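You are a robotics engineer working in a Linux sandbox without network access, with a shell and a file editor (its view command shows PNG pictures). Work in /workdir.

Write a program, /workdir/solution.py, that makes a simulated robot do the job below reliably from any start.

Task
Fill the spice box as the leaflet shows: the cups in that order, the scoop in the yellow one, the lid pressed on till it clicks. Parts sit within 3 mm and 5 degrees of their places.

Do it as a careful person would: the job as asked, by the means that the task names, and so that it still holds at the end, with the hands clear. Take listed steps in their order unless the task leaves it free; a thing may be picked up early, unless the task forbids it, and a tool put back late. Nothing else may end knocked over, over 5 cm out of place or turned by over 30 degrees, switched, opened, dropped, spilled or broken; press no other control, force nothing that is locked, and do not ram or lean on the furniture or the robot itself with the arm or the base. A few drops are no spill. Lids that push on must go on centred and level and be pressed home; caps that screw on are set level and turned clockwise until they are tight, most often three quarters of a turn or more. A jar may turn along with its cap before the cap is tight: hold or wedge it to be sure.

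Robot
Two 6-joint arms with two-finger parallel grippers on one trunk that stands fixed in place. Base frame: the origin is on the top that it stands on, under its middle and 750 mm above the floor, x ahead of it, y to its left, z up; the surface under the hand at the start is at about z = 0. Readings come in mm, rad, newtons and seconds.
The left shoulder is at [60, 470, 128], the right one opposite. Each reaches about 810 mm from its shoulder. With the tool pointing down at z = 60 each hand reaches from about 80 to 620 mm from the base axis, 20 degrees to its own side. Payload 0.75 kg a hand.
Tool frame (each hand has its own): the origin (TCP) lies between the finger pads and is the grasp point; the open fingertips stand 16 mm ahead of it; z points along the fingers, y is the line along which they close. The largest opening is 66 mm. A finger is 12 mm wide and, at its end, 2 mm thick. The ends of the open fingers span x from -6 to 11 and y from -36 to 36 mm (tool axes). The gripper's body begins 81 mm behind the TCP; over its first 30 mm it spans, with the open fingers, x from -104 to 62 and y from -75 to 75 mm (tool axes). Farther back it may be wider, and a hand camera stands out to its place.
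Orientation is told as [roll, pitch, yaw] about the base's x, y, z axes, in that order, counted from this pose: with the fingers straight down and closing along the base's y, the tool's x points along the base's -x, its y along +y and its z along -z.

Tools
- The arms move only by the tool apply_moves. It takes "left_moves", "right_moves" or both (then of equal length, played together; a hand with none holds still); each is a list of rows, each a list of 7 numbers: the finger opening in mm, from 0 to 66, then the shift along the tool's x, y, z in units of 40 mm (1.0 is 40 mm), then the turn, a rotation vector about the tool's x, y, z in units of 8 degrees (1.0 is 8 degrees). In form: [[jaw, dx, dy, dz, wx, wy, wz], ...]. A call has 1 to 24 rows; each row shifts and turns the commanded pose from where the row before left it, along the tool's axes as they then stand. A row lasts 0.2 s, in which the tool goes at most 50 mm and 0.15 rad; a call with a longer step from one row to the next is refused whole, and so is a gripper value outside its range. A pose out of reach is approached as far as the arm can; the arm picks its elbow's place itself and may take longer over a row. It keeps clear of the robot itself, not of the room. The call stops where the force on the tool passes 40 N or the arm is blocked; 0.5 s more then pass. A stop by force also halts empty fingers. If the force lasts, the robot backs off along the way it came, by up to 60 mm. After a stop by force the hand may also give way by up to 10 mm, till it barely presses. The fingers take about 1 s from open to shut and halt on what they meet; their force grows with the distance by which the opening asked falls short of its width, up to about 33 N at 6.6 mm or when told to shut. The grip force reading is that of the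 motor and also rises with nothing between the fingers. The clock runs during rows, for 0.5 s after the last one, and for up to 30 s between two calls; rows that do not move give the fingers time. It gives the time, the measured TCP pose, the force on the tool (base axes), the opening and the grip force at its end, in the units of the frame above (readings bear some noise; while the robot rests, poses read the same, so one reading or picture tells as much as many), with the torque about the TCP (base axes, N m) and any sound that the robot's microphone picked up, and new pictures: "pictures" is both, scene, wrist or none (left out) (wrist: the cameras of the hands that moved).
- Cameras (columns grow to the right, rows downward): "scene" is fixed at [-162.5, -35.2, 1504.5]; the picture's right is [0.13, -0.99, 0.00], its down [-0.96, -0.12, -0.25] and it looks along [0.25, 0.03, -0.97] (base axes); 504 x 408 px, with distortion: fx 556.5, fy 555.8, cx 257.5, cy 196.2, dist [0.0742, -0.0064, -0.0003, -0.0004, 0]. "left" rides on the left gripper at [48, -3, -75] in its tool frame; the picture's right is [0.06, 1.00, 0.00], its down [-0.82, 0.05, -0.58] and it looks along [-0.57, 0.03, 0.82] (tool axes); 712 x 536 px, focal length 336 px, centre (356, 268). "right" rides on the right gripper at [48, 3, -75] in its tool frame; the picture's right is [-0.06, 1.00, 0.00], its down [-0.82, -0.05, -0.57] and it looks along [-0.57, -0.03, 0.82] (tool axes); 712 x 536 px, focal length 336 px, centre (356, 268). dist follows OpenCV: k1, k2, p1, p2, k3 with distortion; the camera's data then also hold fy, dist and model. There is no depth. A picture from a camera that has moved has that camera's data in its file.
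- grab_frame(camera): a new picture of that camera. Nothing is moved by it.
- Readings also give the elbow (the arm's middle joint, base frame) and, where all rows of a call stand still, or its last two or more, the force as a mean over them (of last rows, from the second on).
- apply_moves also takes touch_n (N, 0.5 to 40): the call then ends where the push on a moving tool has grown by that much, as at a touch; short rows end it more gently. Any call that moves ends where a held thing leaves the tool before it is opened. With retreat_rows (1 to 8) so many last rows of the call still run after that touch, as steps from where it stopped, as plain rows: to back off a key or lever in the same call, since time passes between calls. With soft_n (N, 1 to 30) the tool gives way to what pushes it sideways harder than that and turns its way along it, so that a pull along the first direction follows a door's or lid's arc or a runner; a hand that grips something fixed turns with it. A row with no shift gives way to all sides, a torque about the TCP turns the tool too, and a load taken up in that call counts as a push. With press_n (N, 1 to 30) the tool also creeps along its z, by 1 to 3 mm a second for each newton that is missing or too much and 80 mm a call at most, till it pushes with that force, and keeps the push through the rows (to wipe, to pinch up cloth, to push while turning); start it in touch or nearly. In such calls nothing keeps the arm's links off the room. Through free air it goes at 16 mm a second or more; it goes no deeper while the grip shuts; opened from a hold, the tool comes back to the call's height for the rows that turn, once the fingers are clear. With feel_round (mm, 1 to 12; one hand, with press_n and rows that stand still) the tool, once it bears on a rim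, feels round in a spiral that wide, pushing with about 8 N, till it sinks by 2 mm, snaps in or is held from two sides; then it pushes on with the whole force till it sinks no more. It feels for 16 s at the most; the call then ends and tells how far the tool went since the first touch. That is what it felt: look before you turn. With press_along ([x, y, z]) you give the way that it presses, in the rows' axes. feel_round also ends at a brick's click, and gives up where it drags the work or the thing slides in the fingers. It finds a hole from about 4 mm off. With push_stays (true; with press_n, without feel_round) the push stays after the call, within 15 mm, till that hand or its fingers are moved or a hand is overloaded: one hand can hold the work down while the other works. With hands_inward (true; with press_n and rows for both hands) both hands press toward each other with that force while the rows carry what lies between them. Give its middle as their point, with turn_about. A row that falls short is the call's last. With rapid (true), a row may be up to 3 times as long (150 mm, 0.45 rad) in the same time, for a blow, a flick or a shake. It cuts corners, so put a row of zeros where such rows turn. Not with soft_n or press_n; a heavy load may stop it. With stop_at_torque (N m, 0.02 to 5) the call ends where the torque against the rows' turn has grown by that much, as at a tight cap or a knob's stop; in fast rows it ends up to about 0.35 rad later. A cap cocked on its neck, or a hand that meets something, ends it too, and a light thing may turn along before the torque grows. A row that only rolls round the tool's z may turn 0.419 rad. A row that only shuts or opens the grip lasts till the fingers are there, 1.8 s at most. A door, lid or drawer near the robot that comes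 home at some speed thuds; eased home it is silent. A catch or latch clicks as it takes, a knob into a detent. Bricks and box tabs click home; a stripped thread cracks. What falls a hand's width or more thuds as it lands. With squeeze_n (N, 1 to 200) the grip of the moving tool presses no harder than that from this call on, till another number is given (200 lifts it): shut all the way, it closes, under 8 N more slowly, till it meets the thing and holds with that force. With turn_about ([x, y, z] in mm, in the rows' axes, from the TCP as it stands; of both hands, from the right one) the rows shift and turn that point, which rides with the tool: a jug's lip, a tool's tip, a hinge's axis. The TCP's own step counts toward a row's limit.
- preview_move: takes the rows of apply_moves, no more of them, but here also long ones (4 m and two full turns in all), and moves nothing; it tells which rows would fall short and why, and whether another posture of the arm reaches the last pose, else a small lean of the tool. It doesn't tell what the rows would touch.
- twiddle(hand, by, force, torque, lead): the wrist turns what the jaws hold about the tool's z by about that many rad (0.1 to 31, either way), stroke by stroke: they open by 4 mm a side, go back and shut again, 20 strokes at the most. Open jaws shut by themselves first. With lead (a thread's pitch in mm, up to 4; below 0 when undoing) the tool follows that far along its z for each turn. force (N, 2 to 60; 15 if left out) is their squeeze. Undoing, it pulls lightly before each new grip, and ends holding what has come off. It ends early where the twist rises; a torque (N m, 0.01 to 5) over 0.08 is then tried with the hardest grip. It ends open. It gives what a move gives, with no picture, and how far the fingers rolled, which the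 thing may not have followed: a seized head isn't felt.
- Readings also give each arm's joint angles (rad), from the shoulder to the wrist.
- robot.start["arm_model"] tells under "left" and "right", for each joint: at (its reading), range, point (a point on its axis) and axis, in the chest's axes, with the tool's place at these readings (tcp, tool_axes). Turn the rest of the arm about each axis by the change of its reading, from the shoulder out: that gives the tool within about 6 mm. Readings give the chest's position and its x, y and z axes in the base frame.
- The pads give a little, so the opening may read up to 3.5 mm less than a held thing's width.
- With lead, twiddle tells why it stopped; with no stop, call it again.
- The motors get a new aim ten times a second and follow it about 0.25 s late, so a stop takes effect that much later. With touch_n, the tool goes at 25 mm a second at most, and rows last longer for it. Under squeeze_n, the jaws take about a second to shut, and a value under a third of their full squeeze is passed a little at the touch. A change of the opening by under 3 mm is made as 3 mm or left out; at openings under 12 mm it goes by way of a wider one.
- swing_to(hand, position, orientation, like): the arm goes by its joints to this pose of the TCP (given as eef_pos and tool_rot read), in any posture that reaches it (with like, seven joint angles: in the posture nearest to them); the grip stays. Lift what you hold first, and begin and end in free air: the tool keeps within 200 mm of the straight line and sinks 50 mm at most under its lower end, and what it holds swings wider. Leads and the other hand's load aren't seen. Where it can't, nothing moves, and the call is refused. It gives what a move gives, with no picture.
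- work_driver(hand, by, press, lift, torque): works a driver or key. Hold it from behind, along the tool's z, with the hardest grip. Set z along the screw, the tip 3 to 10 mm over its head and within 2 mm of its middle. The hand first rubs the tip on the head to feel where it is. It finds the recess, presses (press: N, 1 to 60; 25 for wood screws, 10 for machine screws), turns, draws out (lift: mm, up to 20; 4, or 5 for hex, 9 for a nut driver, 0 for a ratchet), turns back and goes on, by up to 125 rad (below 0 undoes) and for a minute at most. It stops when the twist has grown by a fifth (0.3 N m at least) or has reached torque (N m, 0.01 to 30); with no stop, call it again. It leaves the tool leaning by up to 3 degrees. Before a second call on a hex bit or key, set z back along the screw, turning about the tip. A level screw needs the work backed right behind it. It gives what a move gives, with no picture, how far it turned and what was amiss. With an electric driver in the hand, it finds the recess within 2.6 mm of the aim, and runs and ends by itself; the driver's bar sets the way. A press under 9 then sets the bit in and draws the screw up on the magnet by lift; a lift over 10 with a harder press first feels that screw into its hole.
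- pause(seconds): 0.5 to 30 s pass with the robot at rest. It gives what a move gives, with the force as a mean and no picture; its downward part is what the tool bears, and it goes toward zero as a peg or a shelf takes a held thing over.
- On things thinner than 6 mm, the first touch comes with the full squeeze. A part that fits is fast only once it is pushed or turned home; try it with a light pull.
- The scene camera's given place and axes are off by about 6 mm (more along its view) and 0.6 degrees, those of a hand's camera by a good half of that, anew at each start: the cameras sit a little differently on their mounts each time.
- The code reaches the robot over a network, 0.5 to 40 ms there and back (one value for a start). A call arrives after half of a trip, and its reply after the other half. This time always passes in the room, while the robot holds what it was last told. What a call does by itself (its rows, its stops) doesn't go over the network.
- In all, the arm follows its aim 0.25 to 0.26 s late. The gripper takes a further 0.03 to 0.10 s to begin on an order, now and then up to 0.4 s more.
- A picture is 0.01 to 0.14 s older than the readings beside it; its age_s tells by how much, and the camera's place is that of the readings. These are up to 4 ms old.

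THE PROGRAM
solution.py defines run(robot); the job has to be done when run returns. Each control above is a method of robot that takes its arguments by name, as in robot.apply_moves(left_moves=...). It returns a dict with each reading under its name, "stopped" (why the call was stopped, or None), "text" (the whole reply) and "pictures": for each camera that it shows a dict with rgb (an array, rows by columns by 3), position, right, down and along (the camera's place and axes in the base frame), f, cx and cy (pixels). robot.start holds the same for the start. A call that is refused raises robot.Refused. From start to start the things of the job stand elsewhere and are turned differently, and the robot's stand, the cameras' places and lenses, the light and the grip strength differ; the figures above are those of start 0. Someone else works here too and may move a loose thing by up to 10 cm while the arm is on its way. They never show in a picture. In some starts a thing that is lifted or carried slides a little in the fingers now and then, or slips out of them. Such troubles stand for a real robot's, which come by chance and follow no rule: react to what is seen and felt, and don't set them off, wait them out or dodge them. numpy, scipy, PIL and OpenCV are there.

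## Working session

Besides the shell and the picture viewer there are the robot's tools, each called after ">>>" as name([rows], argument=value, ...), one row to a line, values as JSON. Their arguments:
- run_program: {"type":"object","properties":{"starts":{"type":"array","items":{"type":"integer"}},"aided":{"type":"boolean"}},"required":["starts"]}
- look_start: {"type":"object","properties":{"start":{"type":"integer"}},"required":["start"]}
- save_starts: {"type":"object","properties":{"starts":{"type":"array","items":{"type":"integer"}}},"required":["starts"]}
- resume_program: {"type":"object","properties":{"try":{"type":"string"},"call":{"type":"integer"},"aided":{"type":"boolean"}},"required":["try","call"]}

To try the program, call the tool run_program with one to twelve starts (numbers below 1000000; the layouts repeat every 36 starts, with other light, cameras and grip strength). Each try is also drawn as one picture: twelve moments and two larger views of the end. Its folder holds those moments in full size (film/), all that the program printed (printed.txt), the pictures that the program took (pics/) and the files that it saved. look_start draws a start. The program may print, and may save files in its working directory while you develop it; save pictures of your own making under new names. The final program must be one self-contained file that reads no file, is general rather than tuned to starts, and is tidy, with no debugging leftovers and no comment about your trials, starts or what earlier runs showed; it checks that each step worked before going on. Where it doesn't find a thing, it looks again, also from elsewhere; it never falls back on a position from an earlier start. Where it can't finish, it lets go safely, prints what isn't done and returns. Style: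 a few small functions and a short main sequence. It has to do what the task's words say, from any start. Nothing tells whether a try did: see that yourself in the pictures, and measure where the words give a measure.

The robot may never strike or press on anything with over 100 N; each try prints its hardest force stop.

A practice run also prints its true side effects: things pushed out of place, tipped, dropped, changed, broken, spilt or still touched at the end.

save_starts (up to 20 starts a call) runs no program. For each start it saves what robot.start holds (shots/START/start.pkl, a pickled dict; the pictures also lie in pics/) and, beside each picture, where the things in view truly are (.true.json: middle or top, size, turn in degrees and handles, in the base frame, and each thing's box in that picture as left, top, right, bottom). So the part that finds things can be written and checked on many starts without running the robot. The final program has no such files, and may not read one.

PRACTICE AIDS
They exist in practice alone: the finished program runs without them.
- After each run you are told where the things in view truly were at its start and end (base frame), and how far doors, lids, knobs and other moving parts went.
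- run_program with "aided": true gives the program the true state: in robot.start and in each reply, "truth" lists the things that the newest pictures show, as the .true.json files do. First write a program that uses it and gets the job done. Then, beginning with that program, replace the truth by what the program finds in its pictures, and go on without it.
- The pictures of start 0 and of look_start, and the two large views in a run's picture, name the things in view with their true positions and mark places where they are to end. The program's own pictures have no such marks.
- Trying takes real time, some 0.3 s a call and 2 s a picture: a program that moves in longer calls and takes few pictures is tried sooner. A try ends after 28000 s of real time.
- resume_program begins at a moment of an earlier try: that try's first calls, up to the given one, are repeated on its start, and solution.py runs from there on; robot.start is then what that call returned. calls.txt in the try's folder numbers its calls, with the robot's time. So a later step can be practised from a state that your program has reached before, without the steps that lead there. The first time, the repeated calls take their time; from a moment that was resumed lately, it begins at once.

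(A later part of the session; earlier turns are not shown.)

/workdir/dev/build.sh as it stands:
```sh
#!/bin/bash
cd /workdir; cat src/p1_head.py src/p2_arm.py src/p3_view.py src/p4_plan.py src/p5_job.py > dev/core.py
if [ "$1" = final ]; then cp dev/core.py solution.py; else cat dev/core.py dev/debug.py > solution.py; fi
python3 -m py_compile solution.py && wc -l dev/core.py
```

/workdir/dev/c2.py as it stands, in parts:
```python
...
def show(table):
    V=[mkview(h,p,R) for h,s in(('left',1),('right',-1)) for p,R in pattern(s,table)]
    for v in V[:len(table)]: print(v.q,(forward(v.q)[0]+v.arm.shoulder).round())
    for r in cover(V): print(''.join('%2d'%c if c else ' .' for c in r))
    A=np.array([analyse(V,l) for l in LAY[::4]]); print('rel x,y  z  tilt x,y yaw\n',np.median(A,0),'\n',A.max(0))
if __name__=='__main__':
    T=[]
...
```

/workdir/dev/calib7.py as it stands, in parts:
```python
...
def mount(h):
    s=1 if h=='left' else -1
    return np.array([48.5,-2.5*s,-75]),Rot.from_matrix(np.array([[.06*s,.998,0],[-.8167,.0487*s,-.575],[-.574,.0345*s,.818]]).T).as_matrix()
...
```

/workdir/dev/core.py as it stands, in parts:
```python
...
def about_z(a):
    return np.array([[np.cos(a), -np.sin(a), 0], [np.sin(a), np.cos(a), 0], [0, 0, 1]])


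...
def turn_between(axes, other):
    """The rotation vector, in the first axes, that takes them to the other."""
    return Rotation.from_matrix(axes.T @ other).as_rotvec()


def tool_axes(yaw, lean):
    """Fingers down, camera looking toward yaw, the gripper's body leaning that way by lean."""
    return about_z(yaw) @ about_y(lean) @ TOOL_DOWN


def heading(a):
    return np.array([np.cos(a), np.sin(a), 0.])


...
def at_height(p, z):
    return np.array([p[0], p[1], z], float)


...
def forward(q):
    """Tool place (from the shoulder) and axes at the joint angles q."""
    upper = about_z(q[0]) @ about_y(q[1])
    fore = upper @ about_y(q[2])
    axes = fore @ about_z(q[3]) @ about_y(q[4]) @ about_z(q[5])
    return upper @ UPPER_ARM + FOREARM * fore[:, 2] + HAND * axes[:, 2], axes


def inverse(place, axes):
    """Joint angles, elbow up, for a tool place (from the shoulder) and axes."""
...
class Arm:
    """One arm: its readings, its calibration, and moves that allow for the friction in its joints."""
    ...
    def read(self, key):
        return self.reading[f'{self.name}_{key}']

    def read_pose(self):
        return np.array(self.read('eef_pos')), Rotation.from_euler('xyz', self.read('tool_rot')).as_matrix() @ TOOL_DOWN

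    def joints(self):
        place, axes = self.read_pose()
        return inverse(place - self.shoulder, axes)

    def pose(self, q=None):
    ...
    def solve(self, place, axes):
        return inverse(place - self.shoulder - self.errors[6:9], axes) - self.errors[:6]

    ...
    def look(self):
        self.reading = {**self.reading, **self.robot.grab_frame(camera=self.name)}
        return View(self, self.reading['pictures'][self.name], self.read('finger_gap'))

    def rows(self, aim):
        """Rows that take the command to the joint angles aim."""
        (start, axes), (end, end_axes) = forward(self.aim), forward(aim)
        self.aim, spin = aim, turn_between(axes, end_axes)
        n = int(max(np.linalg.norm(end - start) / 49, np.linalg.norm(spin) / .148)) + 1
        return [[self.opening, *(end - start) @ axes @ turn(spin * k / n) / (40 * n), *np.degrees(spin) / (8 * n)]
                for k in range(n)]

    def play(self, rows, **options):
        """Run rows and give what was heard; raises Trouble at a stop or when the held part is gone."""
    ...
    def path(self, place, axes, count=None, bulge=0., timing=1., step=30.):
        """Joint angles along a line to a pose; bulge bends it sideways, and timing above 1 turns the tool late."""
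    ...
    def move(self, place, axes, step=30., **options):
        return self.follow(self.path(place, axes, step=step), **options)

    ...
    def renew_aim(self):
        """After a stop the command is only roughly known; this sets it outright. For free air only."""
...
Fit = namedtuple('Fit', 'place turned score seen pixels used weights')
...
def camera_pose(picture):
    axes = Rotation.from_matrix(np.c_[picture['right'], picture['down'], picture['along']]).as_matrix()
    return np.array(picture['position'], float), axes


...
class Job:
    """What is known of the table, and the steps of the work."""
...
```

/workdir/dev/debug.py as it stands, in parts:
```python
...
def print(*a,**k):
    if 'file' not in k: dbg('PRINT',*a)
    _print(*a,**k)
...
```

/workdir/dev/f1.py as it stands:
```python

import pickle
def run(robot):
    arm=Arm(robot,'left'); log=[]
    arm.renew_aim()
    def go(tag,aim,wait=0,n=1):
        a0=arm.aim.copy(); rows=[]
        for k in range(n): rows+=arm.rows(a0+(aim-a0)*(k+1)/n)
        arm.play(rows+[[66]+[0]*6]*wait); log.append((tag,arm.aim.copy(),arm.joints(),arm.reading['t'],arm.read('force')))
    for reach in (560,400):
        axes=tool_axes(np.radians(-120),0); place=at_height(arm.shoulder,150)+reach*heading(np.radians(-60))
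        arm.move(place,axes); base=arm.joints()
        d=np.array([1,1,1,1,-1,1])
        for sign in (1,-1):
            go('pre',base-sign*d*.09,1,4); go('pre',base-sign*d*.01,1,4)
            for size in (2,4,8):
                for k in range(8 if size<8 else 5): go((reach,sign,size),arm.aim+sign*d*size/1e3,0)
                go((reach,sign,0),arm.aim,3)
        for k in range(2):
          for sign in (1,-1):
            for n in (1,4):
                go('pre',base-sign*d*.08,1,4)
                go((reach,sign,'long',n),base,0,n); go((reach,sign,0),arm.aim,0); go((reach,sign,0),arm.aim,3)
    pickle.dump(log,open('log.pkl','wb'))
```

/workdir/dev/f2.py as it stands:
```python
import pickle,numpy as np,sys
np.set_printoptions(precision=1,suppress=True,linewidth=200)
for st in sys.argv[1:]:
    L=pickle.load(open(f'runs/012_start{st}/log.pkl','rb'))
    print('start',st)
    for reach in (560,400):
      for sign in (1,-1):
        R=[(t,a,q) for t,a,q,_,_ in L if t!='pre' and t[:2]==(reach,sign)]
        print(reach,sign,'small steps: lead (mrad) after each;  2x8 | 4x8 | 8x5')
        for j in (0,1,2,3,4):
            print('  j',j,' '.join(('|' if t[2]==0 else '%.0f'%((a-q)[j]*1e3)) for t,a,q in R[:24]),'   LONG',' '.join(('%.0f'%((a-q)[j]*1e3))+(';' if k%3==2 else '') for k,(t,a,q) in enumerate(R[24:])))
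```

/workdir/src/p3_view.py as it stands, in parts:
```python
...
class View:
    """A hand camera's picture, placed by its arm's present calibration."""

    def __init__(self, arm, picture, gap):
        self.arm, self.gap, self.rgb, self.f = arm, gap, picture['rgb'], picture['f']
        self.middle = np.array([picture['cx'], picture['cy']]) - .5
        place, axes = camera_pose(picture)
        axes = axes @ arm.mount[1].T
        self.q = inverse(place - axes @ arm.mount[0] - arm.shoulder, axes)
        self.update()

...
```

```bash
cd /workdir; cat > dev/f4.py <<'E'
import sys,pickle,time,types; sys.path.insert(0,'/workdir/dev')
from core import *
np.set_printoptions(precision=2,suppress=True,linewidth=200)
for st in(1,14):
    L=pickle.load(open(f'/workdir/runs/007_start{st}/log.pkl','rb')); S=L[0][1]
    job=Job(types.SimpleNamespace(start=S))
    print(S['chest position'],S['chest axes'])
    for a in job.arms:
     for mode in ('fk','pose'):
      A=[];B=[];C=[]
      for tag,r in [('rand',dict(S,hand=a.name))]+L[1:]:
        if tag!='rand' or r['hand']!=a.name: continue
        a.reading=r
        j=np.array(a.read('joint angles'))[[0,1,3,4,5,6]]*(np.array([-1,1,1,-1,1,-1]) if a.name=='left' else 1)
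        eye,ea=camera_pose(r['pictures'][a.name])
        p,ax=(forward(j)[0]+a.shoulder,forward(j)[1]) if mode=='fk' else a.read_pose()
        A.append(np.c_[ax,np.eye(3)]); B.append(eye-p); C.append(ax@a.mount[1]@turn_between(ax@a.mount[1],ea)*1e3)
      A=np.vstack(A)
      for n,Y in(('pos',B),('rot',C)):
        Y=np.concatenate(Y); x=np.linalg.lstsq(A,Y,rcond=None)[0]; print(st,a.name,mode,n,x,'res',(Y-A@x).reshape(-1,3).std(0))
E
python3 dev/f4.py
```

```text
[0.0, -0.1, 128.1] [[1.0, 0.0004, 0.0], [-0.0004, 1.0, 0.0], [0.0, 0.0, 1.0]]
1 left fk pos [ 47.92  -2.89 -74.46  -0.38   0.89   0.21] res [0.27 0.2  0.27]
1 left fk rot [ 0.67  0.25 -4.45  1.04 -0.24 -3.15] res [0.82 0.68 0.85]
1 left pose pos [ 47.93  -2.84 -74.35  -0.38   0.92   0.49] res [0.16 0.18 0.15]
1 left pose rot [ 0.94  1.2  -0.71  0.66 -0.51 -0.21] res [0.65 0.63 0.59]
1 right fk pos [ 47.99   2.9  -74.07  -0.92   0.46   0.93] res [0.16 0.2  0.29]
1 right fk rot [ 1.56 -0.55  0.45  0.71 -0.48 -0.49] res [0.8  0.69 0.91]
1 right pose pos [ 47.97   2.85 -74.63  -0.94   0.45   0.43] res [0.14 0.15 0.15]
1 right pose rot [ 1.85  0.52 -3.79  0.74 -0.56 -3.92] res [0.61 0.52 0.58]
[-0.0, -0.0, 127.8] [[1.0, 0.0, 0.0], [0.0, 1.0, 0.0], [0.0, 0.0, 1.0]]
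14 left fk pos [ 47.95  -2.91 -74.09   0.69  -1.1    0.71] res [0.29 0.2  0.24]
14 left fk rot [-0.48 -1.7   1.19  0.03  0.55  1.33] res [0.77 0.67 1.02]
14 left pose pos [ 47.96  -2.91 -74.59   0.78  -1.1    0.24] res [0.14 0.19 0.16]
14 left pose rot [-0.56 -1.12  0.05 -0.01  0.66 -0.72] res [0.66 0.57 0.56]
14 right fk pos [ 47.95   2.95 -74.65   1.28  -0.37   0.49] res [0.24 0.19 0.29]
14 right fk rot [ 0.62 -1.66  0.56  0.07  0.52  0.12] res [1.02 0.65 0.77]
14 right pose pos [ 47.94   2.92 -75.2    1.32  -0.38   0.02] res [0.16 0.15 0.14]
14 right pose rot [ 0.63 -0.68  0.66  0.06  0.58  1.18] res [0.61 0.49 0.69]
```

```bash
cd /workdir; python3 - <<'E'
p='src/p2_arm.py'; s=open(p).read()
s=s.replace('''        place, axes = self.read_pose()
        return inverse(place - self.shoulder, axes)
''','''        """The joint readings, refined by the pose reading."""
        q = np.delete(self.read('joint angles'), 2) * [-self.side, 1, 1, -self.side, 1, -self.side]
        (place, axes), (read_place, read_axes) = forward(q), self.read_pose()

        def change(other_place, other_axes):
            return np.r_[(other_place - place) / .12, turn_between(axes, other_axes) / 6e-4]

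        jacobian = np.array([change(*forward(q + step)) * 1e4 for step in np.eye(6) / 1e4])
        return q + np.linalg.solve(jacobian @ jacobian.T + np.eye(6) / 4.5e-4 ** 2,
                                   jacobian @ change(read_place - self.shoulder, read_axes))
''')
s=s.replace("return View(self, self.reading['pictures'][self.name], self.read('finger_gap'))","return View(self, self.reading['pictures'][self.name])")
open(p,'w').write(s)
p='src/p3_view.py'; s=open(p).read()
s=s.replace('''    def __init__(self, arm, picture, gap):
        self.arm, self.gap, self.rgb, self.f = arm, gap, picture['rgb'], picture['f']
        self.middle = np.array([picture['cx'], picture['cy']]) - .5
        place, axes = camera_pose(picture)
        axes = axes @ arm.mount[1].T
        self.q = inverse(place - axes @ arm.mount[0] - arm.shoulder, axes)
''','''    def __init__(self, arm, picture):
        self.arm, self.q, self.gap = arm, arm.joints(), arm.read('finger_gap')
        self.rgb, self.f, self.middle = picture['rgb'], picture['f'], np.array([picture['cx'], picture['cy']]) - .5
''')
open(p,'w').write(s)
p='src/p1_head.py'; s=open(p).read()
s=s.replace("    return Rotation.from_matrix(axes.T @ other).as_rotvec()","    return Rotation.from_matrix(axes.T @ other).as_rotvec()")
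open(p,'w').write(s)
p='dev/f1.py'; s=open(p).read()
s=s.replace("(560,400)","(545,400)").replace("at_height(arm.shoulder,150)","at_height(arm.shoulder,125)").replace("base-sign*d*.09","base-sign*d*.07").replace("base-sign*d*.01","base-sign*d*.0").replace("d=np.array([1,1,1,1,-1,1])","d=np.array([1,1,1,1,1,1])")
s=s.replace("range(8 if size<8 else 5)","range(8 if size<4 else 5 if size<8 else 3)")
open(p,'w').write(s)
E
python3 - <<'E'
import pickle
L=pickle.load(open('/workdir/runs/009_start1/log.pkl','rb'))
import itertools
for tag,r in L[1:]:
    if isinstance(r,dict) and r.get('pictures'): print(tag,list(r.keys())); break
E
grep -n "grab_frame" dev/e*.py | head -3; dev/build.sh; cat dev/core.py dev/f1.py > solution.py; sed -i "s/    pickle.dump(log/    print(list(robot.grab_frame(camera='left').keys()))\n    pickle.dump(log/" solution.py
```

```text
over turmeric cup ['stopped', 'text', 't', 'left_eef_pos', 'left_tool_rot', 'left_force', 'left_wrist_torque', 'left_finger_gap', 'left_grasp_force', 'left_joint angles', 'left_elbow', 'right_eef_pos', 'right_tool_rot', 'right_force', 'right_wrist_torque', 'right_finger_gap', 'right_grasp_force', 'right_joint angles', 'right_elbow', "right joints allow a turn about the tool's z of", 'chest position', 'chest axes', 'truth', 'pictures', 'taken', 'hand', 'true']
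1031 dev/core.py
```

```bash
cd /workdir; sed -i "s/(545,400)/(520,400)/; s/at_height(arm.shoulder,125)/at_height(arm.shoulder,160)/" solution.py dev/f1.py; sed -i "s/(560,400)/(520,400)/; s/012_start/013_start/; s/R\[:24\]/R[:19]/; s/R\[24:\]/R[19:]/; s/2x8 | 4x8 | 8x5/2x8 | 4x5 | 8x3/; s/'|' if t\[2\]==0 else '%.0f'%((a-q)\[j\]\*1e3)/'%.0f'%((a-q)[j]*1e3)+('|' if t[2]==0 else '')/" dev/f2.py
```

```text
(no output)
```

>>> run_program(starts=[14], aided=true)

```text
start 14: the program ran to its end; ended at 164 s after 153 calls; force stops 0; side effects: none; picture: runs/013_start14/film.png
truly, at the start (base frame, mm): turmeric cup middle [398.0, -348.0, 20.0], turned 180.0 degrees; chilli cup middle [275.0, 312.0, 20.0], turned -178.0 degrees; salt cup middle [116.0, -59.0, 20.0], turned -6.0 degrees; cardamom cup middle [225.0, -126.0, 20.0], turned -169.0 degrees; lentil cup middle [432.0, 252.0, 20.0], turned -19.0 degrees; mustard cup middle [159.0, 124.0, 20.0], turned -12.0 degrees; cumin cup middle [252.0, 202.0, 20.0], turned 84.0 degrees; spice scoop middle [147.0, -252.0, 5.0], turned 6.0 degrees; spice box lid middle [385.0, -210.0, 18.0], turned -90.0 degrees; spice box middle [310.0, 25.0, 23.0], turned -90.0 degrees; spice box leaflet middle [584.0, 25.0, 133.0], turned -90.0 degrees; stew tin middle [361.0, -500.0, 23.0], turned -90.0 degrees; rice tin middle [231.0, -490.0, 23.0], turned -90.0 degrees; tiffin lid middle [483.0, -555.0, 18.0], turned -90.0 degrees
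truly, at the end (base frame, mm): turmeric cup middle [398.0, -348.0, 20.0], turned 180.0 degrees; salt cup middle [116.0, -59.0, 20.0], turned -6.0 degrees; cardamom cup middle [225.0, -126.0, 20.0], turned -169.0 degrees; lentil cup middle [432.0, 252.0, 20.0], turned -19.0 degrees; mustard cup middle [159.0, 124.0, 20.0], turned -12.0 degrees; cumin cup middle [166.0, 198.0, 20.0], turned 85.0 degrees; spice scoop middle [147.0, -252.0, 5.0], turned 6.0 degrees; spice box lid middle [385.0, -210.0, 18.0], turned -90.0 degrees; spice box middle [310.0, 25.0, 23.0], turned -90.0 degrees; spice box leaflet middle [584.0, 25.0, 133.0], turned -90.0 degrees; stew tin middle [361.0, -500.0, 23.0], turned -90.0 degrees; rice tin middle [231.0, -490.0, 23.0], turned -90.0 degrees; tiffin lid middle [483.0, -555.0, 18.0], turned -90.0 degrees
['stopped', 'text', 'taken', 'truth', 'pictures']
```

```bash
cd /workdir; python3 dev/f2.py 14
```

```text
start 14
520 1 small steps: lead (mrad) after each;  2x8 | 4x5 | 8x3
  j 0 1 3 2 3 3 2 1 1 1| 3 5 -1 3 3 3| 4 2 3 2|    LONG 4 3 3; 1 1 1; 2 1 1; 3 2 2;
  j 1 -7 -6 -8 -6 -4 -6 -7 -8 -9| -10 -8 -5 -4 -4 -5| -10 -4 -6 -8|    LONG -9 -9 -9; -9 -12 -13; -11 -13 -13; -9 -12 -13;
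  j 2 -1 -1 -1 -6 -4 -2 -0 1 1| 5 7 -1 -4 -1 -2| 3 -0 5 4|    LONG 7 4 2; 7 7 7; 16 14 13; 6 6 6;
  j 3 4 3 3 2 2 4 4 4 3| 1 -2 4 1 0 -0| 1 5 3 3|    LONG 2 -0 -1; 3 1 0; 6 4 4; -0 -1 -1;
  j 4 1 2 -0 2 4 3 1 -1 -1| -3 -1 2 4 5 4| -3 4 -0 -2|    LONG 1 1 1; -0 -4 -4; -2 -4 -5; 3 -1 -1;
520 -1 small steps: lead (mrad) after each;  2x8 | 4x5 | 8x3
  j 0 -4 -3 -4 -5 -3 -3 -3 -2 -2| -4 -3 -3 -4 -6 -5| -4 -4 -4 -3|    LONG -4 -3 -3; -3 -3 -3; -3 -2 -2; -5 -5 -4;
  j 1 -53 -51 -50 -50 -50 -50 -51 -53 -52| -54 -56 -54 -52 -54 -54| -47 -54 -49 -48|    LONG -49 -49 -48; -55 -55 -54; -48 -47 -47; -56 -56 -52;
  j 2 5 7 1 0 -3 -3 -5 3 3| -0 4 0 -0 1 3| -3 -3 -3 -2|    LONG -14 -12 -11; 1 6 7; -15 -14 -13; 3 7 7;
  j 3 -2 -3 -2 -3 -5 -5 -5 -6 -5| -1 -1 -3 -4 -1 -1| -4 -4 -6 -6|    LONG -5 -5 -5; -3 -1 -1; -7 -7 -5; -5 -5 -1;
  j 4 -9 -12 -5 -5 -3 -4 -4 -8 -8| -10 -11 -11 -8 -12 -12| -1 -9 -7 -7|    LONG -4 -2 -2; -13 -13 -13; -4 -2 -1; -17 -16 -9;
400 1 small steps: lead (mrad) after each;  2x8 | 4x5 | 8x3
  j 0 3 1 1 1 3 -1 0 1 -0| 3 0 -0 1 2 2| 3 3 2 2|    LONG 4 2 2; 3 1 1; 1 -0 -1; 2 1 1;
  j 1 -5 -4 -7 -7 -6 -7 -12 -10 -11| -6 -7 -8 -6 -4 -6| -5 -5 -4 -6|    LONG -7 -8 -9; -5 -7 -7; -9 -9 -10; -4 -4 -4;
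  j 2 2 1 2 5 5 6 6 7 7| 6 7 9 4 4 4| 4 3 0 1|    LONG 11 8 7; 7 7 6; 9 6 6; 2 -1 -2;
  j 3 0 2 -1 1 -4 0 1 2 2| 1 2 5 -1 -1 -1| 2 3 2 1|    LONG 3 2 1; 0 -0 0; 5 3 4; 3 2 2;
  j 4 2 4 1 3 5 2 -3 -1 -1| 3 2 4 4 7 5| 6 9 7 4|    LONG 0 0 -0; 2 1 0; 7 7 5; 9 9 9;
400 -1 small steps: lead (mrad) after each;  2x8 | 4x5 | 8x3
  j 0 -5 -2 -4 -5 -5 -3 -2 -4 -4| -4 -2 -4 -5 -5 -5| -4 -5 -4 -4|    LONG -6 -6 -6; -5 -5 -5; -6 -4 -4; -10 -9 -8;
  j 1 -44 -44 -42 -43 -45 -42 -44 -45 -44| -44 -43 -42 -43 -43 -40| -42 -40 -45 -41|    LONG -38 -38 -38; -47 -47 -46; -51 -47 -47; -44 -44 -43;
  j 2 -5 -6 -6 -3 -4 -6 -3 -5 -4| -6 -7 -5 -6 -8 -7| -9 -13 -6 -6|    LONG -16 -12 -12; -1 2 2; -3 -3 -2; -6 -5 -4;
  j 3 0 -2 -3 -4 0 -2 -4 1 0| -3 -5 -4 -4 -1 1| -4 -3 -4 -2|    LONG -2 0 0; -2 -2 -2; -3 -2 -2; 0 2 2;
  j 4 -6 -7 -4 -5 -6 -3 -5 -7 -7| -6 -6 -5 -7 -4 -3| -4 -1 -7 -4|    LONG -5 -3 -3; -12 -12 -12; -10 -5 -5; -8 -7 -7;
```

```bash
cd /workdir; cat > dev/f1.py <<'E'

import pickle
def run(robot):
    arm=Arm(robot,'left'); log=[]
    arm.renew_aim()
    def go(tag,aim,wait=0,n=1):
        a0=arm.aim.copy(); rows=[]
        for k in range(n): rows+=arm.rows(a0+(aim-a0)*(k+1)/n)
        arm.play(rows+[[66]+[0]*6]*wait); log.append((tag,arm.aim.copy(),arm.joints(),arm.reading['t'],arm.read('force'),arm.read('wrist_torque'),rows,arm.reading['text']))
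    for reach in (545,400):
        axes=tool_axes(np.radians(-120),0); place=at_height(arm.shoulder,140)+reach*heading(np.radians(-60))
        arm.move(place,axes); L=np.array([0,-8,4,0,-4,0])/1e3
        at=lambda z: arm.solve(at_height(place,z),axes)+L
        for step in (3,6,15):
            for z in (100,120,135): go('up',at(z)+[0,-.04,-.01,0,.008,0],0,2)
            for z in np.arange(130,84,-step): go((reach,step),at(z),1)
        for k in range(12):
            go((reach,'still'),arm.aim+np.eye(6)[5]*.02*(-1)**k,2)
        for k in range(12):
            go((reach,'elbow'),arm.aim+np.eye(6)[2]*.002,2)
    pickle.dump(log,open('log.pkl','wb'))
E
cat dev/core.py dev/f1.py > solution.py
cat > dev/f2.py <<'E'
import sys,pickle; sys.path.insert(0,'/workdir/dev')
from core import *
np.set_printoptions(precision=1,suppress=True,linewidth=200)
L=pickle.load(open(sys.argv[1]+'/log.pkl','rb'))
def tau(q,F,T):
    p,a=forward(q); J=np.array([np.r_[(forward(q+s)[0]-p)/1e3,a@turn_between(a,forward(q+s)[1])]*1e5 for s in np.eye(6)/1e5]); return J@np.r_[F,T]
X=np.array([(a-q)*1e3 for t,a,q,*_ in L]); Y=np.array([tau(q,F,T) for t,a,q,_,F,T,*_ in L])
for j in range(6):
  for sl in (slice(0,len(L)//2),slice(len(L)//2,None)):
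    c=np.polyfit(X[sl,j],Y[sl,j],1); print(j,'K %.0f Nm/rad'%(c[0]*1e3),'zero at %.1f'%(-c[1]/c[0]),'res mrad %.1f'%((Y[sl,j]-np.polyval(c,X[sl,j])).std()/abs(c[0])),end=' | ')
  print()
for (t,a,q,*_),x,y in list(zip(L,X,Y))[:int(sys.argv[2])]:
    f=lambda q:(lambda p,ax:about_z(-a[0])@(p+ax[:,2]*45))(*forward(q))
    print(t,'lead',x[[1,2,4]],'q',(q[[1,2,4]]*1e3),'tau %.2f %.2f %.2f'%tuple(y[[1,2,4]]),'err',f(q)-f(a-np.array([0,-8,4,0,-4,0])/1e3))
E
```

```text
(no output)
```

>>> run_program(starts=[14], aided=true)

```text
start 14: the program ran to its end; ended at 135 s after 126 calls; force stops 0; side effects: none; picture: runs/014_start14/film.png
truly, at the start (base frame, mm): turmeric cup middle [398.0, -348.0, 20.0], turned 180.0 degrees; chilli cup middle [275.0, 312.0, 20.0], turned -178.0 degrees; salt cup middle [116.0, -59.0, 20.0], turned -6.0 degrees; cardamom cup middle [225.0, -126.0, 20.0], turned -169.0 degrees; lentil cup middle [432.0, 252.0, 20.0], turned -19.0 degrees; mustard cup middle [159.0, 124.0, 20.0], turned -12.0 degrees; cumin cup middle [252.0, 202.0, 20.0], turned 84.0 degrees; spice scoop middle [147.0, -252.0, 5.0], turned 6.0 degrees; spice box lid middle [385.0, -210.0, 18.0], turned -90.0 degrees; spice box middle [310.0, 25.0, 23.0], turned -90.0 degrees; spice box leaflet middle [584.0, 25.0, 133.0], turned -90.0 degrees; stew tin middle [361.0, -500.0, 23.0], turned -90.0 degrees; rice tin middle [231.0, -490.0, 23.0], turned -90.0 degrees; tiffin lid middle [483.0, -555.0, 18.0], turned -90.0 degrees
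truly, at the end (base frame, mm): turmeric cup middle [398.0, -348.0, 20.0], turned 180.0 degrees; chilli cup middle [275.0, 312.0, 20.0], turned -178.0 degrees; salt cup middle [116.0, -59.0, 20.0], turned -6.0 degrees; cardamom cup middle [225.0, -126.0, 20.0], turned -169.0 degrees; lentil cup middle [432.0, 252.0, 20.0], turned -19.0 degrees; mustard cup middle [159.0, 124.0, 20.0], turned -12.0 degrees; cumin cup middle [252.0, 202.0, 20.0], turned 84.0 degrees; spice scoop middle [147.0, -252.0, 5.0], turned 6.0 degrees; spice box lid middle [385.0, -210.0, 18.0], turned -90.0 degrees; spice box middle [310.0, 25.0, 23.0], turned -90.0 degrees; spice box leaflet middle [584.0, 25.0, 133.0], turned -90.0 degrees; stew tin middle [361.0, -500.0, 23.0], turned -90.0 degrees; rice tin middle [231.0, -490.0, 23.0], turned -90.0 degrees; tiffin lid middle [483.0, -555.0, 18.0], turned -90.0 degrees
```

```bash
cd /workdir; python3 dev/f2.py runs/014_start14 61
```

```text
0 K -12 Nm/rad zero at -5.1 res mrad 28.5 | 0 K 55 Nm/rad zero at -0.2 res mrad 4.4 | 
1 K -105 Nm/rad zero at -23.7 res mrad 10.3 | 1 K -104 Nm/rad zero at -19.0 res mrad 3.2 | 
2 K -145 Nm/rad zero at -7.6 res mrad 12.0 | 2 K -168 Nm/rad zero at -4.2 res mrad 4.7 | 
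3 K 4 Nm/rad zero at -1.0 res mrad 28.3 | 3 K 1 Nm/rad zero at -1.6 res mrad 83.9 | 
4 K -10 Nm/rad zero at -10.6 res mrad 108.7 | 4 K -33 Nm/rad zero at -4.3 res mrad 11.1 | 
5 K -3 Nm/rad zero at -4.0 res mrad 9.7 | 5 K -4 Nm/rad zero at -1.6 res mrad 6.9 | 
up lead [-52.1   3.2  -7.5] q [ 738.3  864.4 1545.2] tau -1.05 -4.81 -4.23 err [ -3.7  -0.  -24.3]
up lead [-48.9 -18.1   7.2] q [ 734.7  819.9 1596.9] tau 2.75 1.34 -0.31 err [ -4.1  -0.  -29. ]
up lead [-42.3 -21.9   6.9] q [ 733.1  764.4 1651.4] tau 3.02 1.84 0.08 err [ -3.8   0.1 -26.4]
(545, 3) lead [-4.5 -3.4 -2. ] q [ 733.   776.7 1633.7] tau -2.08 -1.69 -0.47 err [-1.  -0.1 -0.3]
(545, 3) lead [-5.9 -1.9 -2.1] q [ 733.4  787.2 1623. ] tau -2.17 -1.95 -0.70 err [-0.8  0.1 -0.6]
(545, 3) lead [-7.9 -1.  -2.9] q [ 734.5  797.8 1613. ] tau -2.19 -2.09 -0.81 err [-0.9  0.1 -1.4]
(545, 3) lead [-8.7  0.6 -3.9] q [ 734.7  807.4 1603.4] tau -2.22 -2.03 -0.72 err [-0.8  0.  -1.4]
(545, 3) lead [-9.5 -0.8 -2.7] q [ 735.   819.7 1591.8] tau -2.18 -2.00 -0.71 err [-0.9  0.1 -2.2]
(545, 3) lead [-9.8 -1.7 -2.1] q [ 735.   831.2 1581.1] tau -1.95 -2.03 -0.87 err [-1.   0.4 -2.7]
(545, 3) lead [-10.3  -5.2   0.2] q [ 735.4  844.9 1568.6] tau -2.42 -2.52 -1.09 err [-1.4  0.3 -4. ]
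(545, 3) lead [-10.2  -2.4  -0.8] q [ 735.4  852.  1559.7] tau -2.40 -2.34 -0.93 err [-1.   0.3 -3.1]
(545, 3) lead [-10.7  -4.6   0.6] q [ 736.1  863.8 1548.4] tau -1.59 -1.90 -0.92 err [-1.2  0.3 -4.1]
(545, 3) lead [-10.8  -5.4   0.3] q [ 736.5  874.  1539. ] tau -2.60 -2.59 -1.04 err [-1.5  0.4 -4.3]
(545, 3) lead [-10.3  -3.1  -1.4] q [ 736.5  880.8 1531.1] tau -1.96 -2.10 -0.88 err [-1.4  0.4 -3.4]
(545, 3) lead [-9.5 -3.1 -1.4] q [ 736.4  889.5 1521.7] tau -1.92 -1.96 -0.77 err [-1.3  0.7 -2.9]
(545, 3) lead [-9.3 -1.7 -1.8] q [ 736.9  896.7 1512.7] tau -2.16 -2.07 -0.71 err [-1.1  0.5 -2.4]
(545, 3) lead [-8.3 -2.3 -2. ] q [ 736.9  905.7 1503.7] tau -1.94 -1.40 -0.18 err [-1.2  0.6 -2.1]
(545, 3) lead [-7.6 -1.9 -1.8] q [ 737.2  913.5 1494.3] tau -2.06 -1.87 -0.57 err [-1.   0.4 -1.6]
(545, 3) lead [-7.  -0.3 -3.6] q [ 737.8  919.7 1487. ] tau -2.12 -1.65 -0.32 err [-1.   0.5 -0.8]
up lead [-48.5 -18.8   6.3] q [ 734.7  886.4 1531.4] tau 2.66 1.20 -0.40 err [ -5.7   1.  -29. ]
up lead [-48.  -15.7   5.1] q [ 733.8  817.4 1599. ] tau 2.29 1.50 0.10 err [ -4.    1.1 -27.7]
up lead [-42.   -7.4   0.5] q [ 732.8  749.9 1657.8] tau 3.07 2.48 0.76 err [ -2.1   1.1 -22. ]
(545, 6) lead [ -4.7 -15.9   8.5] q [ 733.3  789.3 1623.2] tau -1.11 -0.40 0.27 err [-1.3  1.  -4.2]
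(545, 6) lead [-7.2  0.6 -3.8] q [ 733.8  796.3 1613.9] tau -2.88 -2.10 -0.40 err [-0.7  1.  -0.6]
(545, 6) lead [-8.4  3.  -4.3] q [ 733.9  815.9 1593.5] tau -1.79 -1.64 -0.56 err [-0.3  0.8 -0.5]
(545, 6) lead [-9.5 -4.9  0.3] q [ 734.6  844.5 1568.5] tau -1.99 -2.16 -0.97 err [-1.2  0.8 -3.5]
(545, 6) lead [-9.9 -0.5 -2.4] q [ 735.2  859.7 1551.5] tau -2.00 -1.95 -0.75 err [-0.9  0.8 -2.3]
(545, 6) lead [-9.3  1.4 -1.4] q [ 735.5  876.3 1531.1] tau -2.62 -2.14 -0.56 err [-0.1  0.8 -1.5]
(545, 6) lead [-7.6  0.1 -2. ] q [ 735.3  895.  1512.9] tau -1.92 -1.40 -0.22 err [-0.5  0.8 -1. ]
(545, 6) lead [-6.4 -0.9 -1.3] q [ 736.   912.4 1493.7] tau -2.33 -1.83 -0.40 err [-0.5  0.8 -0.6]
up lead [-49.5  -7.2  -1.5] q [ 735.7  874.9 1539.3] tau 3.11 2.11 0.28 err [ -4.7   0.8 -26. ]
up lead [-48.6 -15.2   1.8] q [ 734.4  817.  1602.3] tau 2.77 1.75 0.11 err [ -4.7   0.9 -27.9]
up lead [-42.3 -11.4   0.4] q [ 733.1  753.9 1657.9] tau 2.59 2.28 0.81 err [ -3.1   0.8 -23.3]
(545, 15) lead [-5.6 -3.3  1.7] q [ 734.2  776.6 1630. ] tau -2.28 -1.69 -0.33 err [-0.1  0.7 -0.9]
(545, 15) lead [-9.9 -4.9  2.5] q [ 735.1  834.4 1576.4] tau -2.33 -2.27 -0.89 err [-0.7  0.7 -3.7]
(545, 15) lead [-8.7 -0.1 -1.1] q [ 734.9  877.8 1530.8] tau -1.74 -1.84 -0.76 err [-0.4  0.8 -1.6]
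(545, 15) lead [-5.7 -5.4  1.3] q [ 736.5  924.8 1482.1] tau -1.85 -1.82 -0.65 err [-1.   0.9 -1.6]
(545, 'still') lead [-11.6  -3.5  -3.5] q [ 742.4  922.9 1486.9] tau 0.97 3.43 2.78 err [-2.2  1.4 -4.2]
(545, 'still') lead [-12.4  -2.9  -3.5] q [ 743.2  922.2 1486.9] tau 0.05 0.91 1.01 err [-2.1  1.3 -4.4]
(545, 'still') lead [-12.6  -2.9  -3.3] q [ 743.4  922.3 1486.7] tau -0.50 0.46 0.88 err [-2.1  1.3 -4.6]
(545, 'still') lead [-12.8  -3.5  -2. ] q [ 743.6  922.9 1485.4] tau -0.95 0.21 0.87 err [-2.   1.3 -4.8]
(545, 'still') lead [-12.9  -3.4  -1.9] q [ 743.7  922.8 1485.3] tau 0.15 1.36 1.30 err [-1.9  1.2 -4.9]
(545, 'still') lead [-13.   -3.4  -1.4] q [ 743.8  922.8 1484.8] tau -0.03 1.25 1.28 err [-1.8  1.2 -4.9]
(545, 'still') lead [-13.3  -3.5  -1.7] q [ 744.1  922.9 1485.1] tau -0.96 -0.29 0.35 err [-2.   1.3 -5.1]
(545, 'still') lead [-13.8  -3.2  -1.6] q [ 744.6  922.6 1485. ] tau 0.44 1.72 1.51 err [-1.9  1.  -5.3]
(545, 'still') lead [-14.4  -3.3  -0.8] q [ 745.2  922.7 1484.3] tau -1.86 -1.87 -0.68 err [-1.8  0.9 -5.7]
(545, 'still') lead [-14.6  -3.7  -0.6] q [ 745.4  923.1 1484. ] tau 0.73 1.84 1.46 err [-1.9  0.9 -5.9]
(545, 'still') lead [-14.7  -3.6  -0.4] q [ 745.5  923.  1483.9] tau 0.39 1.58 1.39 err [-1.8  0.9 -5.9]
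(545, 'still') lead [-14.7  -3.5   0. ] q [ 745.5  922.9 1483.4] tau 1.26 2.69 1.91 err [-1.7  0.8 -5.9]
(545, 'elbow') lead [-14.5  -5.1   2.1] q [ 745.3  926.5 1481.3] tau -1.98 -2.38 -1.12 err [-1.6  0.8 -6.2]
(545, 'elbow') lead [-15.   -1.9  -5.1] q [ 745.8  925.3 1488.5] tau 1.92 3.76 2.53 err [-2.5  0.8 -5.5]
(545, 'elbow') lead [-15.7   0.8  -5.2] q [ 746.5  924.6 1488.6] tau -0.52 0.38 0.70 err [-1.9  0.7 -5.1]
(545, 'elbow') lead [-16.    2.6  -5.5] q [ 746.8  924.8 1488.9] tau -0.30 0.58 0.77 err [-1.5  0.7 -4.7]
(545, 'elbow') lead [-16.   -0.6  -0.6] q [ 746.8  930.  1484. ] tau -1.80 -2.38 -1.22 err [-1.2  0.5 -5.7]
(545, 'elbow') lead [-15.8  -0.    0. ] q [ 746.6  931.4 1483.4] tau -1.79 -1.95 -0.79 err [-0.9  0.5 -5.4]
(545, 'elbow') lead [-16.1   1.9  -2.9] q [ 746.9  931.4 1486.3] tau 1.09 2.60 1.81 err [-1.1  0.6 -5. ]
(545, 'elbow') lead [-16.4   3.7  -3.3] q [ 747.2  931.7 1486.7] tau -0.47 -0.42 -0.15 err [-0.7  0.7 -4.6]
(545, 'elbow') lead [-16.7   5.4  -3.4] q [ 747.5  932.  1486.8] tau -1.94 -1.98 -0.77 err [-0.3  0.7 -4.3]
(545, 'elbow') lead [-17.1  -3.    1.5] q [ 747.8  942.3 1481.9] tau -0.60 -1.18 -0.82 err [-1.5  0.7 -6.9]
(545, 'elbow') lead [-17.5  -2.5   1.2] q [ 748.3  943.9 1482.2] tau 0.25 1.14 0.89 err [-1.5  0.7 -7.1]
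(545, 'elbow') lead [-17.3  -2.1   1.5] q [ 748.1  945.5 1481.9] tau -1.86 -2.39 -1.27 err [-1.3  0.7 -6.8]
```

```bash
cd /workdir; sed -n '778,795p' runs/011_start1/out.txt | cut -c1-170 ; grep -n "put_in scoop" runs/011_start14/out.txt; awk '/put_in scoop/{f=1} f' runs/011_start14/out.txt | grep -v -E "look view|fit |follow . 1 " | cut -c1-220 | head -60
```

```text
 748 #512   > pick cumin
 757 #514    follow l 23 [229.  427.8 116.4] e [0.2 1.9 6.4] F [8.0, -0.4, 0.4] gap 66.0
 757 #515    look view 116 left
 757 #515    note cumi[0.4 3.3] must[1.2 1.8]
 759 #516    follow l 6 [230.1 426.2  72.2] e [1.5 0.7 2.2] F [2.1, 0.7, 6.4] gap 66.0
 759 #517    look view 117 left
 759 #517    note must[1.3 1.6]
 759 #517    > search cumin
 761 #518     follow l 5 [232.9 425.6 107. ] e [2.8 0.1 2. ] F [0.2, -1.2, -7.4] gap 66.0
 765 #519     follow l 15 [339.8 462.3 260.6] e [-0.1 -1.  -1.4] F [-6.9, 1.7, -6.6] gap 66.0
 765 #520     look view 118 left
 765 #520     note lent[ 0.7 -2.5] must[1.9 0.6]
 774 #522     follow l 28 [305.7 336.  259. ] e [-0.3  0.2 -3.1] F [1.6, -0.8, 4.0] gap 66.0
 774 #523     look view 119 left
 774 #523     note lent[-0.3  2.3] must[1.5 2.5]
 784 #525     follow l 28 [298.6 323.1 260.4] e [ 0.2 -1.1 -1.7] F [6.8, -5.6, 5.1] gap 66.0
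 784 #526     look view 120 left
 784 #526     note cumi[0.5 3.5] box[-1.6  1.2] must[1.2 2.1]
1243: 889 #667  > put_in scoop
 889 #667  > put_in scoop
 889 #667   plan scoop cost 1.0 right lean 0 flip True yaws [181.  90.] from [ 152. -253.    0.] to [323.  20.  31.]
 889 #667   > pick scoop
 894 #668    follow l 23 [389.6 438.6 251.2] e [ 1.1 -2.5  1.2] F [-8.5, -0.3, -6.0] gap 66.0
 903 #670    follow r 22 [ 160.9 -252.5  116.1] e [ 1.2 -0.6  6.1] F [4.5, 7.5, 1.2] gap 66.0
 903 #671    note scoo[ 3.6 -0.3] yaw 6.1/6.0
 906 #672    follow r 9 [ 159.1 -251.7   40.6] e [ 0.  -0.6  0.6] F [0.6, 0.1, 5.3] gap 66.0
 906 #673    note scoo[ 3.7 -0.6] yaw 6.2/6.0
 908 #674    grip (24.0,) gap 24.6 0.1 [ 158.3 -251.8   40.3] F [-0.4, -2.0, 2.8]
 911 #676    follow r 6 [ 158.6 -251.1   18.1] e [0.5 0.3 0.6] F [1.5, 0.7, 5.6] gap 24.6
 912 #677    grip (0, 20) gap 6.9 20.1 [ 158.1 -250.7   17.3] F [0.0, -0.4, 8.4]
 915 #678   follow r 8 [ 157.2 -251.8   85.2] e [-1.3  0.4 -0.1] F [0.4, 0.5, -6.4] gap 6.9
 919 #679   follow r 18 [322.1  10.8  80.8] e [-1.6 -0.3 -4.5] F [-9.1, -14.5, -2.4] gap 6.9
 920 #680   follow r 3 [321.5   9.5  68.3] e [-1.5 -0.2 -5.1] F [0.9, 2.2, 3.8] gap 6.9
 920 #680   > line_up scoop
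 927 #687   follow r 6 [324.5  13.9  54. ] e [ 1.5 -0.4  0.7] F [0.8, 2.0, 3.9] gap 6.9
 930 #690   > set_down
 931 #691    follow r 2 [323.6  11.5  50.9] e [-0.2 -0.4  3.6] F [1.6, 3.6, 6.8] gap 6.9
 935 #694    grip (16,) gap 15.9 0.1 [323.6  11.5  50.7] F [-0.4, 0.6, -0.7]
 937 #695   follow r 7 [323.6  12.3 107.2] e [0.7 0.4 2.2] F [0.8, 0.3, -6.0] gap 15.9
 939 #696   grip (66,) gap 65.4 0.1 [323.7  12.4 109. ] F [6.9, 12.6, 0.5]
 939 #697   inspect turm[1.4 0.6] card[-1.5  0.9] salt[-3.1 -1.4] chil[ 0.8 -3.5] cumi[ 2.  -0.1] must[2.2 3.2] lent[-0.6 -0.2] scoo[2.1 0.3] yaw -90.5 
           TRUE turm[ 1. -1.  0.] card[-2.4 -0.4  0. ] salt[-3.6 -2.4  0. ] chil[ 0.8 -5.   0. ] cumi[ 2.4 -1.6  0. ] must[2.6 2.4 0. ] lent[-0.8 -1.   0. ] scoo[ 2. -2.  0.] yaw -91
 939 #697   plan scoop cost 0.0 right lean 0 flip True yaws [90. 90.] from [325.  20.  31.] to [323.  20.  31.]
 939 #697   > pick scoop
 941 #698    follow r 2 [325.   11.6 108.6] e [-0.3 -0.1 -1.4] F [-9.3, -15.9, -3.2] gap 65.4
 941 #699    inspect turm[1.4 0.6] card[-1.4  0.9] salt[-3.  -1.5] chil[ 0.8 -3.6] cumi[ 2.1 -0. ] must[2.3 3.2] lent[-0.6 -0.2] scoo[2.1 0.2] yaw -90.5 
           TRUE turm[ 1. -1.  0.] card[-2.4 -0.4  0. ] salt[-3.6 -2.4  0. ] chil[ 0.8 -5.   0. ] cumi[ 2.4 -1.6  0. ] must[2.6 2.4 0. ] lent[-0.8 -1.   0. ] scoo[ 2. -2.  0.] yaw -91
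 943 #700    follow r 5 [324.2  11.1  71.6] e [-0.8  0.2  0.6] F [1.3, 2.9, 3.6] gap 65.4
 943 #701   PRINT scoop: the scoop is not in its place
 943 #701   > recover scoop
 943 #701   > search scoop
 945 #702    follow r 5 [324.1  12.  105.5] e [0.7 0.5 0.5] F [0.6, -0.4, -5.5] gap 65.4
 951 #704    follow r 24 [ 389.  -441.6  252.9] e [ 0.2 -0.4  2.9] F [-7.6, 0.6, -4.6] gap 65.4
 956 #705    follow l 21 [144.5 109.8 260.3] e [-0.3  0.1 -1.7] F [-3.1, 11.2, -5.8] gap 66.0
 956 #706    note box[3.5 0.3] scoo[23.9 -9.3] yaw -88.4/-91.0 lid[3.7 1.8]
 956 #706   plan scoop cost 0.1 right lean 0 flip True yaws [92. 90.] from [346.   9.   0.] to [324.  20.  31.]
 956 #706   > pick scoop
 962 #707    follow l 21 [388.2 440.9 251.9] e [-0.6 -0.4  1.9] F [-7.1, -0.6, -3.6] gap 66.0
 968 #709    follow r 23 [344.3  -0.8 106. ] e [-2.3  0.7 -4. ] F [-9.1, -15.0, -3.4] gap 65.4
 968 #710    note scoo[-2.8 18.7] yaw -92.9/-91.0
 968 #710   plan scoop cost 0.1 left lean 0 flip False yaws [-93. -90.] from [319.  37.   0.] to [324.  20.  31.]
 968 #710   > pick scoop
 974 #711    follow r 23 [ 387.  -440.4  264.3] e [-1.7  0.9 14.3] F [-1.5, -0.3, -4.3] gap 65.4
 979 #712    follow l 22 [318.6  28.6 107.9] e [-0.  -0.3 -2.1] F [-7.5, 13.4, -3.0] gap 66.0
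 979 #713    note box[2.7 0.7] lid[4.4 0.3]
 979 #713    > search scoop
 983 #714     follow l 13 [358.5 175.1 255.6] e [-0.4  2.5  5.6] F [-0.5, 0.1, -6.0] gap 66.0
 983 #715     note box[ 2.7 -0.1]
 991 #717     follow l 27 [144.6 109.5 258.3] e [ 0.   0.1 -3.7] F [-3.6, 10.7, -6.6] gap 66.0
 991 #718     note box[ 3.4 -0.1] scoo[23.4 -8.1] yaw -85.8/-91.0 lid[4.3 0.8]
 991 #718   plan scoop cost 0.1 left lean 0 flip False yaws [-86. -90.] from [345.  10.   0.] to [323.  20.  31.]
 991 #718   > pick scoop
 995 #719    follow l 14 [348.5   1.8 108.8] e [ 1.5  2.1 -1.2] F [-10.5, 13.2, -2.8] gap 66.0
 995 #720    note box[ 2.4 -0.3] lid[4.3 0.5]
 995 #720    > search scoop
 999 #721     follow l 14 [356.9 171.8 252.9] e [ 0.9 -0.9  2.9] F [9.5, -11.4, 5.0] gap 66.0
 999 #722     note box[3.1 0.3]
1007 #724     follow l 19 [388.2 440.2 252.3] e [-0.5 -1.1  2.3] F [-2.4, 0.5, -0.6] gap 66.0
1014 #726     follow r 19 [ 357.4 -173.8  245.8] e [-0.2 -0.8 -4.2] F [-5.0, -6.1, -3.9] gap 65.4
```

```bash
cd /workdir; ls runs/011_start1/pics | sed -n '1,8p;200,204p'; cat > dev/show.py <<'E'
"""show.py RUN call call ... : pictures taken at these calls, with the matched points"""
import sys,pickle,glob; sys.path.insert(0,'/workdir/dev')
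from core import *
def load(run):
    L=pickle.load(open(run+'/log.pkl','rb')); files=sorted(f for f in glob.glob(run+'/pics/*.png') if not f.split('/')[-1].startswith('000'))
    for v,f in zip(L['views'],files): v['file']=f
    return L
if __name__=='__main__':
    ims=[];run=None
    for a in sys.argv[1:]:
        if '_' in a: run='/workdir/runs/'+a; L=load(run); continue
        v=min(L['views'],key=lambda v:abs(v['n']-int(a))); im=cv2.imread(v['file'])
        for k,(s,p,sp,re,m) in enumerate(v['fits']):
            m=Fit(*m)
            if m.pixels is None or (m.score<.4 and re in(7,14) and sp[0]>=4): continue
            col=[(255,0,255),(0,255,0),(255,255,0),(0,128,255)][k%4]
            for x in m.pixels: cv2.circle(im,(int(round(x[0])),int(round(x[1]))),1,col,-1)
            c=m.pixels.mean(0); cv2.putText(im,'%.2f/%.2f'%(m.score,m.seen),(int(c[0])-30,int(c[1])+12*(k%3)),0,.45,col,1)
        cv2.putText(im,'#%d'%v['n'],(5,525),0,.7,(255,255,255),2); ims.append(im)
    cols=2 if len(ims) in(2,4) else 3 if len(ims)>1 else 1
    while len(ims)%cols: ims.append(ims[0]*0)
    out=np.vstack([np.hstack(ims[i:i+cols]) for i in range(0,len(ims),cols)])
    if cols==3: out=cv2.resize(out,None,fx=.8,fy=.8,interpolation=cv2.INTER_AREA)
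    cv2.imwrite('/workdir/pics/show.png',out)
E
python3 dev/show.py 011_start1 517 188 420 011_start14 701 699 224
```

```text
000_left.json
000_left.png
000_right.json
000_right.png
000_scene.json
000_scene.png
006_left.json
006_left.png
457_right.png
463_right.json
463_right.png
466_left.json
466_left.png
```

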